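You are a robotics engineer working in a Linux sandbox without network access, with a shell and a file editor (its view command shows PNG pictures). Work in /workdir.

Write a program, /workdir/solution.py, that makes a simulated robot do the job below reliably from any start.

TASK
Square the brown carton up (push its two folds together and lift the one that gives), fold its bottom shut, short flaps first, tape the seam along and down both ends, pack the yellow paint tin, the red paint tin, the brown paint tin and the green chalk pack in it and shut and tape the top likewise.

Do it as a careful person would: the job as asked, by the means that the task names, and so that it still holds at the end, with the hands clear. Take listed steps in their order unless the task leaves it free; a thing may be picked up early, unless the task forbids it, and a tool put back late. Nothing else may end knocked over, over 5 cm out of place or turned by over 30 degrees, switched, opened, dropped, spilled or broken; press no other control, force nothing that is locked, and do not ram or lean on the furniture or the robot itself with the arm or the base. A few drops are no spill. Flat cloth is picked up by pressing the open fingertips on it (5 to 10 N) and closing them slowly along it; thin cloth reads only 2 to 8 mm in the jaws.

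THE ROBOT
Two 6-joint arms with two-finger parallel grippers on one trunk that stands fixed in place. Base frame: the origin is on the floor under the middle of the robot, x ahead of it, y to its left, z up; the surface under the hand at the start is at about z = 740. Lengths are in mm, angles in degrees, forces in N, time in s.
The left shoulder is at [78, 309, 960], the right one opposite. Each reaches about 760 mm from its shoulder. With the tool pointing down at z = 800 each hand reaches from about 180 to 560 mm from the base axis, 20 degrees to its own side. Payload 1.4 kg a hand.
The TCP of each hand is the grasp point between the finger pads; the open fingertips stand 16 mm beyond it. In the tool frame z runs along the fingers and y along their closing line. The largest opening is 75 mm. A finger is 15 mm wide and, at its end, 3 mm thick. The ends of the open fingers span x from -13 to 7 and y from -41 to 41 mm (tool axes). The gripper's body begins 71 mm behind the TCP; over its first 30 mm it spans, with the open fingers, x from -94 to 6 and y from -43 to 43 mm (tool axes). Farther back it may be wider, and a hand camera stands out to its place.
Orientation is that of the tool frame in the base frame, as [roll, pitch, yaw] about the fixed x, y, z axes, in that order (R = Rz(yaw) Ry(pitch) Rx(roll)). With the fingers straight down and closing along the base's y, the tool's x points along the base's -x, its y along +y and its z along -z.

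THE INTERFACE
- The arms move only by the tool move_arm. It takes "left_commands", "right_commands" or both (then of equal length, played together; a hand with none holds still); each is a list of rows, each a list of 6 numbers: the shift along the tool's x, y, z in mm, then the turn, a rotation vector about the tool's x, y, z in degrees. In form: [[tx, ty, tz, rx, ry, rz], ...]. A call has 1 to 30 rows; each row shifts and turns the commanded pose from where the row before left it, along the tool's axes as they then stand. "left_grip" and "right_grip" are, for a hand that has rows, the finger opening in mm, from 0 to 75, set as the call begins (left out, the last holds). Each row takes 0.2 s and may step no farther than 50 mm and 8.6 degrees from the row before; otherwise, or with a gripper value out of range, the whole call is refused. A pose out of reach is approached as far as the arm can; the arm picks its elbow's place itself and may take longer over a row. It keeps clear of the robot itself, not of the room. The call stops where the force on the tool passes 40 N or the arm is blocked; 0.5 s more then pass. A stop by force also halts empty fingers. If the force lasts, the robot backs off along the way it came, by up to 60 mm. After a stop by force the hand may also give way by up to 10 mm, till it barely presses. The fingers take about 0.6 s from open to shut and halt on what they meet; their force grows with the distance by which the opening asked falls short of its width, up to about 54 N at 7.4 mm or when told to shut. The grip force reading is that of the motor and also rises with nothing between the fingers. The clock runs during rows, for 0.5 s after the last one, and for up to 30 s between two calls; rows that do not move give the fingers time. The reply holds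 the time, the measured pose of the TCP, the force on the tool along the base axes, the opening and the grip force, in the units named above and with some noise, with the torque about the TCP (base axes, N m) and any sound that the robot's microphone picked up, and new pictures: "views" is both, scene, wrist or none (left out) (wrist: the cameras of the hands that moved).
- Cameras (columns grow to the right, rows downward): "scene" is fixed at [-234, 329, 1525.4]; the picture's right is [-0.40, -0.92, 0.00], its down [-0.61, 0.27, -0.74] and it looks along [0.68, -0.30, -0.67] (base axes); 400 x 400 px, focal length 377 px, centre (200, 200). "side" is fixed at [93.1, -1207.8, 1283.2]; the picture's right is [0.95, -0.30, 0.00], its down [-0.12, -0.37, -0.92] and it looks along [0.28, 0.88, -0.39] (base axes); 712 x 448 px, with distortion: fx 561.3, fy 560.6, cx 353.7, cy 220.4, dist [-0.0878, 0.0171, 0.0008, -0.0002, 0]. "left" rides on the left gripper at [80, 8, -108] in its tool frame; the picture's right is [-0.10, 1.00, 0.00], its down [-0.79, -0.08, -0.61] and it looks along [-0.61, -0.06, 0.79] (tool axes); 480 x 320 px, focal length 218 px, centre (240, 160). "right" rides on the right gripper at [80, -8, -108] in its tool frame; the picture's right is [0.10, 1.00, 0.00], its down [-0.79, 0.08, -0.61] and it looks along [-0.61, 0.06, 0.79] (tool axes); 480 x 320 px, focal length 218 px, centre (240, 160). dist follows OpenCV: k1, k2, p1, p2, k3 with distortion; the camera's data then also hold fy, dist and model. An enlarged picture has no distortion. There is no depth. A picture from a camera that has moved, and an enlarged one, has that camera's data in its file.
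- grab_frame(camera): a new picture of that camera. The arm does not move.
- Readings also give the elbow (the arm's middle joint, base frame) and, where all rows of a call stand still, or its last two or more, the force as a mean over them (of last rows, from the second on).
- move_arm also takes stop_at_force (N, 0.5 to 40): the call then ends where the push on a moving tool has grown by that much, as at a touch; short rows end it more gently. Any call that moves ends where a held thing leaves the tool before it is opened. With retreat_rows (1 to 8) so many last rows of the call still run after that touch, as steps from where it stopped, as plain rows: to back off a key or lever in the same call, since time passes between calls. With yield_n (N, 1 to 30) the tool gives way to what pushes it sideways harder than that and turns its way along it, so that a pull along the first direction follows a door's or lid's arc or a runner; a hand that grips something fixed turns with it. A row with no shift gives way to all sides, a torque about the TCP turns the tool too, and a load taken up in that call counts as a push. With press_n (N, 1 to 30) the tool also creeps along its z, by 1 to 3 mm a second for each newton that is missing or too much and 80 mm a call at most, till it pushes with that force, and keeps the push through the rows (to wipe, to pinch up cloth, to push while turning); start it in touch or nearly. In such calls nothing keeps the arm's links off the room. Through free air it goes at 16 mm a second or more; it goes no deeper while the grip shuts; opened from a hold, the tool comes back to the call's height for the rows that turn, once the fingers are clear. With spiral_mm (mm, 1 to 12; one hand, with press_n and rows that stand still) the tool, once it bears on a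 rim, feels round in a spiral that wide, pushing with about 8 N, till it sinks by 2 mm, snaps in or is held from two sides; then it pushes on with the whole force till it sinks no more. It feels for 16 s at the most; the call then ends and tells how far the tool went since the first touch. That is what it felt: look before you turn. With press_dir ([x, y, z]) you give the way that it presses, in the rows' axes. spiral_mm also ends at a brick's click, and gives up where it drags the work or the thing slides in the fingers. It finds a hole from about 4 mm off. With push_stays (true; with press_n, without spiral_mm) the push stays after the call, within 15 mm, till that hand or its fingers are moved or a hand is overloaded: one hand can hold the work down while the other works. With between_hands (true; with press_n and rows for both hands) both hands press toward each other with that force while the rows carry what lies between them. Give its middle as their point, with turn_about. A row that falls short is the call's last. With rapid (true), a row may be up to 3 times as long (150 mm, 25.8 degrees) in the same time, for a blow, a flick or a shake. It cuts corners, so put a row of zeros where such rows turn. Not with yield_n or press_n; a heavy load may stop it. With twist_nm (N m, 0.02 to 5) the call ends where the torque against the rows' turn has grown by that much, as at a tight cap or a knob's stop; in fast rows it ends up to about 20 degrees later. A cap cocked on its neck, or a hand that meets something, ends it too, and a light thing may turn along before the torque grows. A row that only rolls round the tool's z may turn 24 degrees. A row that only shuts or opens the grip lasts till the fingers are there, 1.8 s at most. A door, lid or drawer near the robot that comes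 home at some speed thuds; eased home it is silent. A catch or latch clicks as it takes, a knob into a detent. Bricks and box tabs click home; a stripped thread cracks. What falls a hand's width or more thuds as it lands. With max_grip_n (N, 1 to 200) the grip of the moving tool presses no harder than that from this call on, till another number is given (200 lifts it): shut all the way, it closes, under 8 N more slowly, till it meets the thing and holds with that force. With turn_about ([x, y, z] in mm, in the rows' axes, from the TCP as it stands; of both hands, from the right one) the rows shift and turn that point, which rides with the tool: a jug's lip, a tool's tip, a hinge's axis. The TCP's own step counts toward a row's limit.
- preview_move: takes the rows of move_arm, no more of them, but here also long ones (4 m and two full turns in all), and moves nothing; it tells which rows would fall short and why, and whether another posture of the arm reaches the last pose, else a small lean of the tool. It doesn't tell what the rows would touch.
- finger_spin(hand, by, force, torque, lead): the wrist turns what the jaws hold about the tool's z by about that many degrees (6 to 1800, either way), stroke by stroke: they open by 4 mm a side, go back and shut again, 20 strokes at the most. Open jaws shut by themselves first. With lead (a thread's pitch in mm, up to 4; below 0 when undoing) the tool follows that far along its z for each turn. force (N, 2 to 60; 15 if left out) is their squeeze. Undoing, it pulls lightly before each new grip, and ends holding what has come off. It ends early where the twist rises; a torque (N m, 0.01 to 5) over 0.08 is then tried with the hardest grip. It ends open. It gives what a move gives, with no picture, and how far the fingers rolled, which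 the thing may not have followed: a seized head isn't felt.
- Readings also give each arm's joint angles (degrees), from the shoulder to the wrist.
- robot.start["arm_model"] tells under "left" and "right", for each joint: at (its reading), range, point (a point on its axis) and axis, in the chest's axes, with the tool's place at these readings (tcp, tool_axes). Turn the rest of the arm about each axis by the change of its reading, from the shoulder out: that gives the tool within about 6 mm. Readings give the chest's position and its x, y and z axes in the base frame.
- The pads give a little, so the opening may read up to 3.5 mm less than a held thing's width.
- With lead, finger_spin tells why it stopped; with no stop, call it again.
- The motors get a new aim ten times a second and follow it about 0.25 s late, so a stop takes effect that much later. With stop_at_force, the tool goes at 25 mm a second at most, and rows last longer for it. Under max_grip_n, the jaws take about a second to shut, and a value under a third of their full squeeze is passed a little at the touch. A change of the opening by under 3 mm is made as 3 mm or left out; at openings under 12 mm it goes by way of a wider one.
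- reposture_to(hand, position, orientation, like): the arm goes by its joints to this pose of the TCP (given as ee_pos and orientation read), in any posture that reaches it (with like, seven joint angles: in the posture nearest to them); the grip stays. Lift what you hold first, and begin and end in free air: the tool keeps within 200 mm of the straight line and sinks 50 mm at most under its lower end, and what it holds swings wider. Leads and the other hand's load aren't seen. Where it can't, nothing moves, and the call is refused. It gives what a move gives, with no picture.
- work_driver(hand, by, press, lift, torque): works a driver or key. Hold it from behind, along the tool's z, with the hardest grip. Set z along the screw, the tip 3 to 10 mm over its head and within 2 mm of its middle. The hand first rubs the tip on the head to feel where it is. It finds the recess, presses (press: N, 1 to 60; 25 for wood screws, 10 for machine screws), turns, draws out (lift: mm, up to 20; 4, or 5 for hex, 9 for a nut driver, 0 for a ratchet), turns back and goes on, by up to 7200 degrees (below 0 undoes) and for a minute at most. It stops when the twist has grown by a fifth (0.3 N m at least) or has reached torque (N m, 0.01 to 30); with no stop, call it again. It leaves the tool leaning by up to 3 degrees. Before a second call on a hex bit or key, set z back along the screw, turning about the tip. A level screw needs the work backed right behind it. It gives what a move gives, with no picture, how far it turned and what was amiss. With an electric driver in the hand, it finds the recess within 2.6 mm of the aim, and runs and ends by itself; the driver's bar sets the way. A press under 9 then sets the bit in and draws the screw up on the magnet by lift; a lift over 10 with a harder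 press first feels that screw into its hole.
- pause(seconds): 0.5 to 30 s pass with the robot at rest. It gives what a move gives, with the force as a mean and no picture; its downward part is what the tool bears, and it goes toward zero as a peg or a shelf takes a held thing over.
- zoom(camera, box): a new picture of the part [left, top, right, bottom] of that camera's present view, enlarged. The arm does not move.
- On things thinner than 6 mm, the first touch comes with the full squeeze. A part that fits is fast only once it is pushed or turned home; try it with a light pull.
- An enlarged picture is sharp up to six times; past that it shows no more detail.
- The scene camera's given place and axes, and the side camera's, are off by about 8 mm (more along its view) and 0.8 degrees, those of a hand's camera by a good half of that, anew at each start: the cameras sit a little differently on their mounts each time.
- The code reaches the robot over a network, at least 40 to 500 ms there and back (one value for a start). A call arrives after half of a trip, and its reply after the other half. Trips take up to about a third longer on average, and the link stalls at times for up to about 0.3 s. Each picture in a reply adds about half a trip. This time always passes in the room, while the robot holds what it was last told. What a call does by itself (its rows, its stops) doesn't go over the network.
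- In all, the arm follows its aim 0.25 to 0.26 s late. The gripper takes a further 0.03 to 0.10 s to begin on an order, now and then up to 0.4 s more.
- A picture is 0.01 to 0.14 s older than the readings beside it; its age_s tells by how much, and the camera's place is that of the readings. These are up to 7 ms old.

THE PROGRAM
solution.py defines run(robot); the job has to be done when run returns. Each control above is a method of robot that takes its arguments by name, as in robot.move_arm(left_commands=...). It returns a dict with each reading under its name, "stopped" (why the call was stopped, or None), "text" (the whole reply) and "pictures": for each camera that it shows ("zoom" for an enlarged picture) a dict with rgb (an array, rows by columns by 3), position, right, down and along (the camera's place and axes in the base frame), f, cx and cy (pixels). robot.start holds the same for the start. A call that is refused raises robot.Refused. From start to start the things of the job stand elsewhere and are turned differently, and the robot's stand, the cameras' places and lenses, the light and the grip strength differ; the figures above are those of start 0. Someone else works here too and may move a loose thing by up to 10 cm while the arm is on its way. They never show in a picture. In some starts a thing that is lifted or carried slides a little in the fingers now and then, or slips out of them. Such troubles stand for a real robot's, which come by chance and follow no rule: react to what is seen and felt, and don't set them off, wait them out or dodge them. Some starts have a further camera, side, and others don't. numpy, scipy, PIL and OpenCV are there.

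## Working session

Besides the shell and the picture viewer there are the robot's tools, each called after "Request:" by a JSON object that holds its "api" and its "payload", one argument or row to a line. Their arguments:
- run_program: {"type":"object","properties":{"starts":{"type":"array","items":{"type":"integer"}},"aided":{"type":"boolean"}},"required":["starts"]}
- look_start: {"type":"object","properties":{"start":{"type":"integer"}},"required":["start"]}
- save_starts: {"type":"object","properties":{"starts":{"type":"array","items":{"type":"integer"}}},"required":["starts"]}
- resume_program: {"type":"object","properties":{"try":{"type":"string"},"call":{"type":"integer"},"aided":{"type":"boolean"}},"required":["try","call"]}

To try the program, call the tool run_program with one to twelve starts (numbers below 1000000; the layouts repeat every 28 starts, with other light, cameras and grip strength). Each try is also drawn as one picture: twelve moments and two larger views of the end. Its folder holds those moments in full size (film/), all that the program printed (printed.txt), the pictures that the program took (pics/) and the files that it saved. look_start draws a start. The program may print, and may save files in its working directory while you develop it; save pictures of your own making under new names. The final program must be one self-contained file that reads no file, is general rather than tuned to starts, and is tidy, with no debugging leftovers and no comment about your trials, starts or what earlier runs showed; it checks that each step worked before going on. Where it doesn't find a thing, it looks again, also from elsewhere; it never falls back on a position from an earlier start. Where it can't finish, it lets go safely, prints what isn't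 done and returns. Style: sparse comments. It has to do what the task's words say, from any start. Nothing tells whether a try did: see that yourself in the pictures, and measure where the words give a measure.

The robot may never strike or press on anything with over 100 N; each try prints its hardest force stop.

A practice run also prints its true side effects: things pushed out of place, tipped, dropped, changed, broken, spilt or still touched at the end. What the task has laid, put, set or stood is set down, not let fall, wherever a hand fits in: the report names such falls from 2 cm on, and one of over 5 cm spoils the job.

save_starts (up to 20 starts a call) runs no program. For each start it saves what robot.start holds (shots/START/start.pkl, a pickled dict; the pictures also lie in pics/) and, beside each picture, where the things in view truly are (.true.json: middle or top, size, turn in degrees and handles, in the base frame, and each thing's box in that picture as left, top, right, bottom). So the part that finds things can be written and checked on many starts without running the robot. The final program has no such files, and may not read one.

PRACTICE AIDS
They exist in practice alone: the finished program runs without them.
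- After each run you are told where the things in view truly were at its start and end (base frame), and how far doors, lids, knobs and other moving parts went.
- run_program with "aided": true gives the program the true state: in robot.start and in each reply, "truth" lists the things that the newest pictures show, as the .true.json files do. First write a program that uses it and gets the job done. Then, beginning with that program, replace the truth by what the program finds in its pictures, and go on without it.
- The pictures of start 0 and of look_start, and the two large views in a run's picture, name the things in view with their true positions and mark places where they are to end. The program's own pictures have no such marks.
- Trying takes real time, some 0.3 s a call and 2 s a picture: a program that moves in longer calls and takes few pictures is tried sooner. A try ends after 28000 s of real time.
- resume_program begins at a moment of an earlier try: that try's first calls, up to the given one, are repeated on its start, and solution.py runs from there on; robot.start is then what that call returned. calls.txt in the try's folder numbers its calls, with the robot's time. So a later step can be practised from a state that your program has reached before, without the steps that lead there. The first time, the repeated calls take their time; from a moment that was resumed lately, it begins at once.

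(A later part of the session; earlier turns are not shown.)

```bash
cd /workdir; cat src/30_poses.py
```

```text
# ---------------------------------------------------------------- grips

GOODS = {'yellow': 'yellow paint tin', 'red': 'red paint tin', 'brown': 'brown paint tin', 'green': 'green chalk pack'}
SLOTS = {'yellow': (38, -1), 'red': (-38, 1), 'brown': (38, 1), 'green': (-38, -1)}
SIZES = {'yellow': (50, 50, 38), 'red': (50, 50, 38), 'brown': (50, 50, 38), 'green': (75, 45, 26), 'gun': (320, 20, 58)}
STRAIGHT, CLOSED = (0, 0, 0, 0), (90, 90, 90, 90)

# The tape gun lies on its side, the roll over its frame's origin. It tapes with the handle held the other way round.
ROLLER, GUN_MIDDLE, GUN_WEIGHT = V(105, -63, 29), V(-10, -10, 29), 4.7
GUN = V(*[(28 * cos(a), 28 * sin(a), 29, 32) for a in range(0, 360, 60)],
        *[(x, -24, 29, 20) for x in (-70, -100, -130, -160, -178)], (*ROLLER, 26), (70, -46, 29, 26))
TAPING = Pose((-82, -24, 29), Ry(-15) @ Rz(180) @ DOWN)
BEND = 19 * np.pi / 2
TAPE_END = 97 + BEND + 45


def block_of(name, spot):
    if name == 'leaflet':
        return Block(level(*spot) @ SHEET @ Pose((0, 148, -60)), 212, 150, 62)
    if name == 'gun':
        return Block(level(*spot) @ Pose((-32, -20, 28)), 160, 64, 28)
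    return Block(level(*spot) @ Pose(UP * SIZES[name] / 2), *V(*SIZES[name]) / 2)


def balls_of(name, grip):
    """A held thing's balls in the tool frame."""
    balls = GUN if name == 'gun' else V(*[(x, 0, SIZES[name][2] / 2, 24) for x in V(-1, 1) * (SIZES[name][0] / 2 - 20)])
    return np.c_[grip.inverse()(balls[:, :3]), balls[:, 3]]


def carrying(name, heading, tilt):
    """A grip, in the thing's frame, to set it elsewhere."""
    if name == 'gun':
        return Pose((-85, -24, 29), hand(heading, tilt))
    point = Rz(heading) @ V(5 * sin(tilt), 0, 20 if name == 'green' else 28)
    return place(point, hand(heading, tilt), V(-3, 0, 10 if name == 'green' else 7))


def packing(name, heading):
    """A shallow grip that keeps the camera over the flaps when the thing stands in the carton."""
    return place(V(0, 0, SIZES[name][2] - 2), hand(heading, -8), V(-12 if name == 'green' else -3, 0, 8))


def in_slot(carton, name, inset, z):
    u, s = SLOTS[name]
    R = Rz(carton.yaw) @ Ry(-np.interp(z, (140, 225), (0, 18))) @ hand(-90 * s, -8)
    return place(level(*carton.spot)(u, s * (41 - inset), z), R, V(-3, 0, 8))


def pressing(flat, side, u, v, tilt, z=7, force=0):
    """Shut fingertips on the flat carton, pointing away from their shoulder."""
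    point = level(*flat.spot)(u, v, z)
    return place(point, hand(atan(point[1] - 300 * SIDE[side], point[0] - 60), tilt), V(4, 0, 16)).pushing(-force * UP)


def at_fold(flat, side, u, z, inward=0, down=0, lean=30):
    """Shut fingertips at one fold of the flat carton; u counts from the middle of the wall that stays down."""
    s, frame = SIDE[side], level(*flat.spot)
    pose = frame @ place(V(u - 70, 0, z), Ry(-s * lean) @ hand(90, 0), TIP if s > 0 else EDGE)
    return pose.pushing(frame.R @ V(s * inward, 0, -down))


def raising(flat, hinge, angle, share=1, out=0):
    """The right hand on the rising fold, with the push that keeps it from slipping off."""
    angles = (0, 12, 25, 40, 60, 95, 105, 120, 160)
    inward = share * np.interp(angle, angles, (24, 24, 14, 9, 6, 4.5, 3.2, 2, 1))
    down = share * np.interp(angle, angles, (0, 1.8, 2.6, 2.7, 2.8, 3.5, 6, 6, 5))
    return at_fold(flat, 'right', hinge[0] + 140 * cos(angle) - inward / 3 + out, hinge[1] + 140 * sin(angle), inward, down)


def backing(flat, angle, share=1):
    """The left hand at the fold that stays down."""
    return at_fold(flat, 'left', -106, 2, share * np.interp(angle, (12, 40, 95, 105), (24, 9, 4, 0)),
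                   np.interp(angle, (12, 60), (8, 3)), np.interp(angle, (40, 100), (30, 48)))


def long_hinge(carton, s):
    return carton.rim @ Pose(s * V(70 * cos(carton.shear), 1.7 + 70 * sin(carton.shear), 0))


def pinch(carton, s, along, lean, bend=0, flip=1):
    """A grip on the long flap at side s, bent inward by bend, with the fingers leaning along it."""
    y, z = V(0, flip, 0), -V(sin(lean), 0, cos(lean))
    return long_hinge(carton, s) @ Pose((0, 0, 0), Rx(s * bend)) @ Pose((along, 0, 54), np.c_[np.cross(y, z), y, z])


def steadying(carton, side):
    """A hold on the long flap about which the other hand's push on a short flap turns the walls toward square."""
    return pinch(carton, -SIDE[side], -60 * SIDE[side], -48 * SIDE[side], flip=SIDE[side])


def standing_up(lying, spot, share):
    """The left hand that tips the lying carton onto its far end by the upper flap."""
    carton = lying.at(lying.spot + share * (spot - lying.spot), roll=90 * share - 90)
    grip = pinch(carton, 1, -50, -45, np.interp(share, (0, 1 / 3, 1), (-25, -8, -7)))
    return grip.moved(0, 0, np.interp(share, (0, 0.22, 1), (0, 20, 30)))


def on_short_flap(rim, side, angle, out=0, force=0):
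    s = -SIDE[side]
    normal = rim.R @ V(s * cos(angle), 0, sin(angle))
    R = rim.R @ hand(90 + 90 * s, np.interp(angle, (90, 130, 165), (35, 22, 5)))
    hinge = V(s * 100, -s * np.interp(angle, (40, 90), (20, 0)), -3.5)
    point = rim(hinge + V(-s * sin(angle), 0, cos(angle)) * np.interp(angle, (0, 90, 140), (58, 54, 50)))
    return place(point + normal * (3.5 + 10 * abs(normal @ R[:, 0]) + out), R, PAD).pushing(-force * normal)


def on_both_short_flaps(carton, s, z, force=0):
    n, tilt = (-35, 12) if s > 0 else (-8, 8)
    return (carton.rim @ place(V(0, n, z), hand(90, np.interp(z, (25, 90), (tilt, 25))), PAD)).pushing(-force * UP)


def bending(carton, s, angle):
    """The left hand on a long flap, with the crease's moment and a push that keeps the carton down."""
    pose, hinge = pinch(carton, s, -86, -83, angle), long_hinge(carton, s)
    pose = pose.pushing(-3 * min(1, angle / 10 + 0.3) * UP, pose.inverse()(hinge(-86, 0, 0)))
    return pose.twisting(0.28 * s * min(1, angle / 25) * hinge.R[:, 0])


def on_both_long_flaps(carton, z, force=0):
    return (carton.rim @ place(V(-72, 0, z), hand(0, 42), V(5, 0, 16))).pushing(-force * UP)


def beside_seam(carton, z, force=0, brace=0):
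    pose = place(carton.rim(0, 52, z), Rz(carton.yaw + 28) @ hand(-90, 50) @ Rz(-90), PAD)
    return pose.pushing(-force * UP - brace * carton.rim.R[:, 0])


def astride(frame, side, splay, pitch, at, half=103.5, out=0, force=0):
    """Shut fingers against the wall that faces their arm, tipped onto the corner that doesn't slip."""
    s = SIDE[side]
    along, inward = V(0, sin(pitch), cos(pitch)), V(s, 0, 0)
    y, z = s * (sin(splay) * along - cos(splay) * inward), cos(splay) * along + sin(splay) * inward
    pose = frame @ place(V(-s * (half + 2 + out), *at), np.c_[np.cross(y, z), y, z] @ Ry(-6), PAD)
    return pose.pushing(force * s * frame.R[:, 0], PAD)


def track(distance):
    """The roller's middle at a distance along the tape from the middle of the seam, and the surface's normal and run."""
    end, past = -np.sign(distance), abs(distance) - 97
    angle = end * 90 * np.clip(past / BEND, 0, 1)
    normal = V(sin(angle), 0, cos(angle))
    return V(end * min(abs(distance), 97), 0, -3.5 - max(0, past - BEND)) + 19 * normal, normal, V(-cos(angle), 0, sin(angle))


def distance_on_track(point):
    u, z = abs(point[0]) - 97, point[2] + 3.5
    return -np.sign(point[0]) * (97 + (u if u < min(0, z) else BEND - z if z < 0 else BEND * atan(u, z) / 90))


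def rolling(rim, point, lean, grip=TAPING):
    return rim @ place(point, Ry(-lean) @ V([0, 1, 0], [0, 0, -1], [-1, 0, 0]), ROLLER) @ grip


def gun_lean(distance):
    return np.interp(distance, (-35, 82, 95), (0, 52, 58))
```

```bash
cd /workdir; cat src/40_job.py
```

```text
# ---------------------------------------------------------------- looking and moving things

def resting(side):
    return Pose((300, 400 * SIDE[side], 1040), hand(0, 10))


def between(a, b, count=None):
    count = count or int(np.linalg.norm((b.spot - a.spot) / (18, 18, 7))) + 3
    return [a.at(a.spot + k * (b.spot - a.spot), roll=a.roll + k * (b.roll - a.roll)) for k in np.linspace(0, 1, count)]


class Bench(Body):
    def __init__(self, robot):
        super().__init__(robot)
        self.blocks = {'stand': Block(Pose((20, 0, 860)), 150, 420, 35), 'unseen': Block(level(500, 0), 400, 700, 70),
                       'leaflet': Block(level(586, 0, -90) @ SHEET @ Pose((0, 148, -60)), 700, 150, 62)}
        self.spots, self.grips, self.views, self.expected = {}, {}, [], []
        self.table = self.carton = self.gun_home = None
        self.rng = np.random.default_rng(1)

    def note(self, name, spot):
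        self.spots[name], self.blocks[name] = V(*spot), block_of(name, spot)

    def note_carton(self, carton):
        self.carton, self.blocks['carton'], self.expected = carton, carton.block, []

    def rest(self, *sides):
        for side in sides or SIDE:
            arm = self.arms[side]
            if arm.width < 70 or np.abs(arm.joints(resting(side)) - arm.q).max() > 3:
                self.travel(side, resting(side), 75)

    def on_table(self, points):
        return np.array([cv2.pointPolygonTest(self.table, (float(p[0]), float(p[1])), True) for p in points])

    def clearance(self, block, *ignore):
        balls = block.balls
        return min(other.gap(balls) for name, other in self.blocks.items() if name not in ignore)

    def footing(self, carton):
        corners = carton.frame(slab((-103.5, 103.5), (-73.5 * sin(carton.shear), 73.5 * sin(carton.shear)), (-50.5, 50.5)))
        return min(self.on_table(corners).min() / 2 + 4, self.clearance(carton.block, 'carton') / 2)

    def snap(self, side):
        return View(self.robot.grab_frame(camera=side)['pictures'][side], self.arms[side])

    def view(self, side, point, heading, distance=400, slant=40):
        """A picture of a point from about this direction."""
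        arm, gap = self.arms[side], self.gap(side, 75)

        def pose(x):
            R = hand(x[0], x[1]) @ Rz(x[2])
            return place(point - x[3] * R[:, 2], R @ Ry(21), arm.mount.p)

        def margins(x):
            q = arm.joints(pose(x))
            yield slack(q)
            yield gap(q) / 3

        x, margin = nearest(margins, (heading, slant, 0, distance), (10, 7, 35, 35), (4, 3, 3, 3))
        if margin < 2:
            return []
        self.travel(side, pose(x), 75, rest=2)
        return [self.snap(side)]

    def study(self, side, point, count):
        """Pictures of a point from postures that differ as widely as they can."""
        arm, gap, rng, found = self.arms[side], self.gap(side, 75), self.rng, []
        for _ in range(2500):
            R = hand(rng.uniform(-100, 100), rng.uniform(-20, 60)) @ Rz(rng.uniform(-110, 110))
            sight = R @ V(-sin(25), 0, cos(25))
            if sight[2] < -0.55:
                q = arm.joints(place(point - sight * rng.uniform(240, 430), R, arm.mount.p))
                found += [q] * bool(slack(q) > 8 and gap(q) > 30)
        chosen, views = [arm.q], []
        for _ in range(min(count, len(found))):
            chosen.append(found[np.linalg.norm(V(*found)[:, None] - V(*chosen), axis=2).min(1).argmax()])
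        del chosen[0]
        while chosen:
            self.travel(side, arm.true(chosen.pop(np.abs(V(*chosen) - arm.q).max(1).argmin())), 75, rest=2)
            views.append(self.snap(side))
        self.rest(side)
        return views

    def glances(self):
        """Pictures of the whole table from high above it."""
        views = []
        for side, s in SIDE.items():
            for pose in (resting(side), Pose((400, 280 * s, 1120), hand(0, 28)),
                         Pose((350, 240 * s, 1080), hand(-10 * s, 18) @ Rz(80 * s))):
                self.travel(side, pose, 75, rest=2)
                views.append(self.snap(side))
            self.rest(side)
        return views

    def calibrate(self, views, flat, count):
        """Calibrates the arms on the flat carton, by these pictures and so many more from each hand."""
        for side in SIDE:
            views += self.study(side, V(*flat[:2], TABLE), count)
        flat, seen = fit_arms(views, flat)
        self.report('calibrate', flat, seen, views=views)  #DEV
        for arm in self.arms.values():
            arm.aim = arm.true(arm.q_aim)
        if seen < 0.6:
            raise Trouble('the flat carton does not look as it should')
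        self.note_carton(Carton(*flat[:2], wrap(flat[2] + 180 * turned_round(views, flat) + 90) - 90))

    def survey(self):
        """Finds the table and all that stands on it."""
        views = self.glances()
        flat = find_flat(views)
        if flat is None:
            for side, s in SIDE.items():
                views += self.study(side, V(450, 150 * s, TABLE), 3)
            flat = find_flat(views)
        if flat is None:
            raise Trouble('the flat carton is not to be seen')
        self.calibrate(views, flat, 5)
        self.table = find_table(views, V(*flat[:2], TABLE))
        leaflet = find_leaflet(views)
        if leaflet is not None:
            self.note('leaflet', leaflet)
        for name in ('gun', *GOODS):
            self.locate(name, views)
        del self.blocks['unseen']
        self.report('survey', self.spots)  #DEV

    def search(self, name, views):
        spots = grid((200, 820), (-750, 550), 10)
        spots = spots[self.on_table(spots) > 0]
        for other in {'gun', 'leaflet', 'carton'} & set(self.blocks) - {name}:
            block = self.blocks[other]
            spots = spots[(np.abs(block.pose.inverse()(spots + 30 * UP)) > block.half + 5).any(1)]
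        if name == 'gun':
            spots = around(hunt(views, 'red', drum(25, [55], 60), drum(58, [55], 45), spots)[1], 10, 10)
        return find_thing(views, name, spots)

    def locate(self, name, views=()):
        """Finds a thing in these pictures, or else in new ones from ever more places."""
        side = 'right' if name == 'gun' else 'left'
        views, s = list(views), SIDE[side]
        places = [(side, 450, 350 * s), (side, 600, 120 * s), (side, 330, 100 * s), (side, 550, 550 * s),
                  (OTHER[side], 450, -200 * s)]
        if name in self.spots:
            places.insert(0, (side, *self.spots[name][:2]))
        while True:
            spot = self.search(name, views) if views else None
            if spot is not None:
                return self.note(name, spot)
            if not places:
                raise Trouble(f'the {GOODS.get(name, "tape gun")} is not to be seen')
            eye, x, y = places.pop(0)
            views += self.view(eye, V(x, y, TABLE), atan(y - 300 * SIDE[eye], x - 60), 350, 20)
            if eye != side:
                self.rest(eye)

    def look(self):
        """Finds the carton, in the state that the last move was to bring about or in the one before."""
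        guesses, self.views = self.expected + [self.carton], []
        self.blocks['carton'] = guesses[0].block
        self.rest()
        for swing in (45, 10):
            for side, s in SIDE.items():
                self.views += self.view(side, guesses[0].block.pose.p, -swing * s)
                self.rest(side)
            carton, seen = max((find_carton(self.views, guess) for guess in guesses), key=lambda found: found[1])
            self.report('look', carton, seen, views=self.views, guesses=guesses)  #DEV
            if seen > 0.75:
                break
        if seen < 0.5:
            raise Trouble('the carton is not to be made out')
        self.note_carton(carton)
        return carton

    def reach(self, side, name, spot, grip):
        """The margins of a grip on a thing at this spot."""
        pose = level(*spot) @ grip
        for pose in (pose, pose @ Pose((0, 0, -65)), pose.moved(0, 0, 50)):
            yield self.room(name, **{side: (pose, OPEN)})
        balls = self.arms[side].balls(self.arms[side].joints(level(*spot) @ grip), OPEN[-len(PALM):])
        yield height(balls) / 2
        yield self.blocks['carton'].gap(balls) / 2

    def pick(self, side, name, choose):
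        """Lifts a thing by the grip that choose gives, if it gives one. It is looked at again from close by."""
        for _ in range(6):
            grip = choose()
            if grip is None:
                return False
            above = level(*self.spots[name]) @ grip @ Pose((0, 0, -65))
            self.travel(side, above, 75, ignore=[name], rest=2)
            if self.still_there(side, name):
                self.move(**{side: level(*self.spots[name]) @ grip @ Pose((0, 0, -30))}, step=15, rest=2)
                if self.still_there(side, name) and self.lift(side, name, grip):
                    return True
            self.move(**{side: above, side + '_grip': 75})
            self.locate(name)
        raise Trouble(f'the {GOODS.get(name, "tape gun")} can not be picked up')

    def still_there(self, side, name):
        old, view = self.spots[name], self.snap(side)
        spot = find_thing([view], name, around(old, 20, 5), old)
        self.report('close', name, old, spot, views=[view])  #DEV
        if spot is None or np.hypot(*spot[:2] - old[:2]) > 20 or abs(spot[2] - old[2]) > 25:
            return False
        self.note(name, spot)
        return True

    def lift(self, side, name, grip):
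        arm, pose = self.arms[side], level(*self.spots[name]) @ grip
        self.move(**{side: pose @ Pose((0, 0, -14))}, step=10)
        self.settle(side, within=1)
        self.move(**{side: pose}, step=7)
        self.grip(side, 0)
        if self.holds(side, name):
            if grip is TAPING:
                grip = find_grip(self.snap(side), grip, (6, 3, 6, 0.001))
            arm.held, self.grips[side] = balls_of(name, grip), (name, grip)
            arm.load = (GUN_WEIGHT, grip.inverse()(GUN_MIDDLE)) if name == 'gun' else None
            try:
                self.move(**{side: [pose.moved(0, 0, 15), pose.moved(0, 0, 48)]}, step=12, rest=3)
            except Trouble:
                pass
            if self.holds(side, name):
                del self.blocks[name]
                return True
        self.report('missed', name, arm.width)  #DEV
        self.empty(side)
        self.grip(side, 75)
        return False

    def holds(self, side, name):
        return abs(self.arms[side].width - SIZES[name][1]) < 7

    def empty(self, side):
        self.arms[side].load, self.arms[side].held = None, NOTHING
        self.grips.pop(side, None)

    def put(self, side, spot):
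        name, grip = self.grips[side]
        pose = level(*spot) @ grip
        self.travel(side, pose.moved(0, 0, 48))
        self.move(**{side: pose.moved(0, 0, 10)}, step=15)
        self.settle(side, within=1)
        self.move(**{side: pose}, step=4)
        self.empty(side)
        self.note(name, spot)
        self.move(**{side: pose})
        self.grip(side, 75)
        self.move(**{side: [pose @ Pose((0, 0, -30)), pose.moved(0, 0, 30) @ Pose((0, 0, -50))]}, rest=2)
        if not self.still_there(side, name):
            self.locate(name)

    def let_go(self):
        """Puts back what the hands hold, frees them and takes them out of the way."""
        for side, arm in self.arms.items():
            name = self.grips.get(side, [None])[0]
            if name is None or not self.holds(side, name):
                self.empty(side)
                with suppress(Trouble):
                    self.move(**{side: arm.pose})
                    self.grip(side, min(arm.width + 12, 75))
                    if self.gap(side)(arm.q) < 25:
                        self.move(**{side: (arm.aim @ Pose((0, 0, -40))).moved(0, 0, 30)}, step=12)
                    self.rest(side)
        for side, (name, _) in list(self.grips.items()):
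            self.put(side, self.spots[name])
        self.rest()

    def best_grip(self, name):
        """The left hand's most comfortable grip on one of the goods, and its margin."""
        spot = self.spots[name]
        bearing = atan(spot[1] - 300, spot[0] - 60) - spot[2]
        centre, steps, counts = (bearing, 20), (15, 5), (4, 7)
        if name == 'green':
            centre, steps, counts = (bearing - wrap(bearing, 180), 20), (10, 5), (1, 7)
        x, margin = nearest(lambda x: self.reach('left', name, spot, carrying(name, *x)), centre, steps, counts)
        return carrying(name, *x), margin

    def packing_grip(self, name, spot):
        headings = (0, 180) if name == 'green' else V(0, -20, 20, -40, 40) - spot[2]
        return best_of((packing(name, heading) for heading in headings),
                       lambda grip: [10, *self.reach('left', name, spot, grip)])

    def parking(self, name, spot):
        """The margins of a spot at which one of the goods can wait."""
        yield (self.on_table([spot])[0] - 25) / 3
        yield (self.clearance(block_of(name, spot), name) - 15) / 2
        yield self.packing_grip(name, spot)[1]

    def rake(self, name):
        """Draws a thing nearer that lies too far for a grip, with the fingers behind it."""
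        x, y = self.spots[name][:2]
        frame = level(x, y, atan(y - 300, x - 60))
        way = [frame @ place(V(r, 0, z), hand(0, 49)) for r, z in ((0, 75), (48, 50), (52, 18), (-90, 18), (-80, 70))]
        self.travel('left', way[0], 40, ignore=[name])
        self.move(left=way[1:], step=12)
        self.note(name, (*frame(-130, 0, 0)[:2], self.spots[name][2]))
        self.locate(name)

    def park(self, name):
        """Sets one of the goods down on the left, out of the way and in easy reach."""
        def choose():
            grip, margin = self.best_grip(name)
            return grip if margin > 0 or name != 'green' else None

        for _ in range(3):
            if self.pick('left', name, choose):
                break
            self.rake(name)
        else:
            raise Trouble(f'the {GOODS[name]} is out of reach')
        grip = self.grips['left'][1]
        heading = atan(grip.R[1, 1], grip.R[0, 1]) - 90

        def margins(spot):
            yield 8 + spot[1] / 300
            yield from self.parking(name, spot)
            yield from self.reach('left', name, spot, grip)

        spots = product(range(440, 279, -20), range(500, 259, -20), (0, -30, 30))
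        self.put('left', best_of((V(x, y, wrap(yaw - heading)) for y, x, yaw in spots), margins)[0])

    def clear_table(self):
        while True:
            waiting = [name for name in GOODS if self.spots[name][1] < 265]
            if not waiting:
                return self.rest('left')
            self.park(max(waiting, key=lambda name: self.best_grip(name)[1] - self.spots[name][0] / 200))

    def shift_gun(self, spot):
        """Lays the tape gun down at another spot. Its first place is kept as the arm's posture, which no calibration alters."""
        def margins(x):
            for end in (self.spots['gun'], spot):
                yield from self.reach('right', 'gun', end, carrying('gun', 0, x[0]))

        self.pick('right', 'gun', lambda: carrying('gun', 0, nearest(margins, [25], [5], [4])[0][0]))
        grip = self.grips['right'][1]
        self.gun_home = self.gun_home or (self.right.joints(level(*self.spots['gun']) @ grip), grip)
        self.put('right', spot)
        self.rest('right')

    def station(self, margins, nominal, enough=5, **state):
        """The spot near the nominal one with the most room for a step, and whether the carton is as well off where it is."""
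        def all_margins(spot):
            carton = self.carton.at(spot, **state)
            yield self.footing(carton)
            yield from margins(carton)

        steps = (15, 30, 6)
        spot, margin = nearest(all_margins, nominal, steps, (7, 7, 4))
        off = np.linalg.norm((self.carton.spot - spot) / steps)
        here = min(10, *all_margins(self.carton.spot))
        self.report('station', margins.__name__, spot, margin, here)  #DEV
        return spot, off < 0.3 or off < 2.5 and here > min(margin - 2.5, enough)

    def bring(self, margins, nominal):
        """Brings the carton to where a step has room."""
        for enough in (5, 5, 3, 2, 1, 0):
            spot, fine = self.station(margins, nominal, enough)
            if fine:
                return self.carton
            limp = max(self.carton.upper + self.carton.lower) < 50
            self.expected = [self.carton.at(spot)]
            (self.slide if self.carton.roll == -90 else self.tow if limp else self.drag)(self.carton.at(spot))
            self.look()
        raise Trouble('the carton does not get to where there is room')

    def sweep(self, a, b):
        return min(self.footing(carton) for carton in between(a, b, 7)[1:])

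    def slide(self, goal):
        """Slides the flat carton under the fingertips of both hands, by a detour if it needs one."""
        start = self.carton
        way = between(start, goal)
        if self.sweep(start, goal) < min(4, self.footing(start), self.footing(goal)) - 1:
            spot, _ = nearest(lambda x: (self.sweep(start, start.at(x)), self.sweep(start.at(x), goal)),
                              (start.spot + goal.spot) / 2, (30, 40, (goal.yaw - start.yaw) / 2), (3, 2, 1))
            way = between(start, start.at(spot)) + between(start.at(spot), goal)[1:]
        moments = (start, 7), (goal, 7), (way[len(way) // 2], 7), (start, 50), (goal, 50)

        def room(**holds):
            return (self.room(**{h: (pressing(carton, h, *holds[h], z), SHUT) for h in holds}) for carton, z in moments)

        @lru_cache(None)
        def best_hold(side, point):
            return best_of([(*point, tilt) for tilt in (10, 0, 20, 30, 38, 45)], lambda hold: [12, *room(**{side: hold})])

        def margins(points):
            yield np.hypot(*np.subtract(*points)) / 10 - 12
            yield from (best_hold(h, point)[1] for h, point in zip(SIDE, points))
            yield from room(**{h: best_hold(h, point)[0] for h, point in zip(SIDE, points)})

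        points, margin = best_of(product(product((-110, 110, -55, 55, -145, 145), (0, -45, 45, -90, 90)), repeat=2), margins)
        holds = {h: best_hold(h, point)[0] for h, point in zip(SIDE, points)}
        self.report('slide', [c.spot for c in (start, way[len(way) // 2], goal)], holds, margin)  #DEV

        def both(carton, z, force=0):
            return {h: pressing(carton, h, *holds[h], z, force) for h in SIDE}

        for side, pose in both(start, 50).items():
            self.travel(side, pose, 0)
        self.move(**both(start, 20), step=15)
        self.move(**both(start, 7, 6), step=6)
        pulls = dict.fromkeys(SIDE, np.zeros(3))
        for carton in way[1:] + [goal] * 2:
            self.move(**{h: aim.pushing(pulls[h]) for h, aim in both(carton, 7, 6).items()}, step=12, swing=4)
            for h, arm in self.arms.items():
                pulls[h] = np.clip(pulls[h] + (0.15, 0.15, 0) * (arm.aim(TIP) - arm.pose(TIP)), -5, 5)
        for z, force in ((7, 2), (50, 0)):
            self.move(**both(goal, z, force), step=12)

    def pinch_flap(self, side, pose, approach, opening):
        self.travel(side, pose @ Pose((0, 0, -approach)), opening)
        self.move(**{side: pose}, step=15)
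        self.grip(side, 0)
        self.check_pinch(side)

    def check_pinch(self, side):
        self.report('pinch', side, self.arms[side].width)  #DEV
        if not 1 < self.arms[side].width < 9:
            raise Trouble('the flap is not between the fingers')

    def let_flap_go(self, side, opening, retreat):
        self.grip(side, opening)
        self.move(**{side: self.arms[side].aim @ Pose((0, 0, -retreat))})

    def tow(self, goal):
        """Takes the standing carton along by a long flap, as a squeeze would flatten it while its flaps are straight."""
        way = between(self.carton, goal)
        side, _ = best_of(SIDE, lambda h: (self.room(**{h: (steadying(c, h), SHUT)}) for c in way))
        self.pinch_flap(side, steadying(self.carton, side), 65, 60)
        self.move(**{side: [steadying(c, side).moved(0, 0, 6) for c in way] + [steadying(goal, side)]}, step=15, swing=4)
        self.let_flap_go(side, 40, 70)

    def carry(self, frames, holds, half, force):
        """Takes the carton through these frames between the two hands."""
        def both(frames, out=0, force=0):
            return {h: [astride(frame, h, *holds[h], half, out, force) for frame in frames] for h in SIDE}

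        for side, (pose,) in both(frames[:1], 25).items():
            self.travel(side, pose, 0)
        self.settle(*SIDE, within=3)
        self.move(**both(frames[:1], 4), step=8)
        self.move(**both(frames[:1], 0, force))
        self.move(**both(frames[1:], 0, force), step=12, swing=4)
        self.move(**both(frames[-1:], 3))
        self.move(**both(frames[-1:], 25), step=8)

    def astride_room(self, carton, side, pose):
        arm = self.arms[side]
        q = arm.joints(pose)
        if slack(q) < 0:
            return slack(q)
        balls = arm.balls(q, SHUT)
        return min(self.room(**{side: (pose, SHUT)}), height(balls) / 1.5, 1.5 * carton.block.gap(balls[balls[:, 3] > 10]))

    def drag(self, goal):
        """Drags the carton between both hands toward the goal, halfway if one hold can't do it all."""
        start = self.carton
        walls = ((0, 103.5), (-90, 73.5))[:1 if start.roll else 2]
        at = (0, 78 if start.roll or min(start.lower) > 80 else 106)
        holds = list(product((35, 45, 55), range(120, 241, 15)))

        @lru_cache(None)
        def rooms(carton):
            return np.array([[[min(self.astride_room(carton, side, astride(level(*carton.spot + (0, 0, yaw)), side, *hold, at, half, out))
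                                   for out in (0, 25)) for hold in holds] for side in SIDE] for yaw, half in walls])

        def leg(a, b):
            return min(np.minimum(rooms(a), rooms(b)).max(2).min(1).max(), self.sweep(a, b) + 4)

        def legs(spot):
            yield self.footing(start.at(spot))
            yield leg(start, start.at(spot))
            yield leg(start.at(spot), goal)

        if leg(start, goal) < 5:
            spot, margin = nearest(legs, (max(start.x, goal.x) - 40, -30, -48), (25, 50, 8), (2, 2, 1), 8)
            if margin > leg(start, goal) + 2:
                goal = start.at(spot)
                self.expected = [goal]
        way = between(start, goal, 5)
        table = np.min([rooms(carton) for carton in way[::2]], axis=0)
        k = table.max(2).min(1).argmax()
        self.report('drag', start.spot, goal.spot, walls[k], [holds[row.argmax()] for row in table[k]], table[k].max(1))  #DEV
        self.carry([level(*carton.spot + (0, 0, walls[k][0])) for carton in way],
                   {side: (*holds[row.argmax()], at) for side, row in zip(SIDE, table[k])}, walls[k][1], 8)
```

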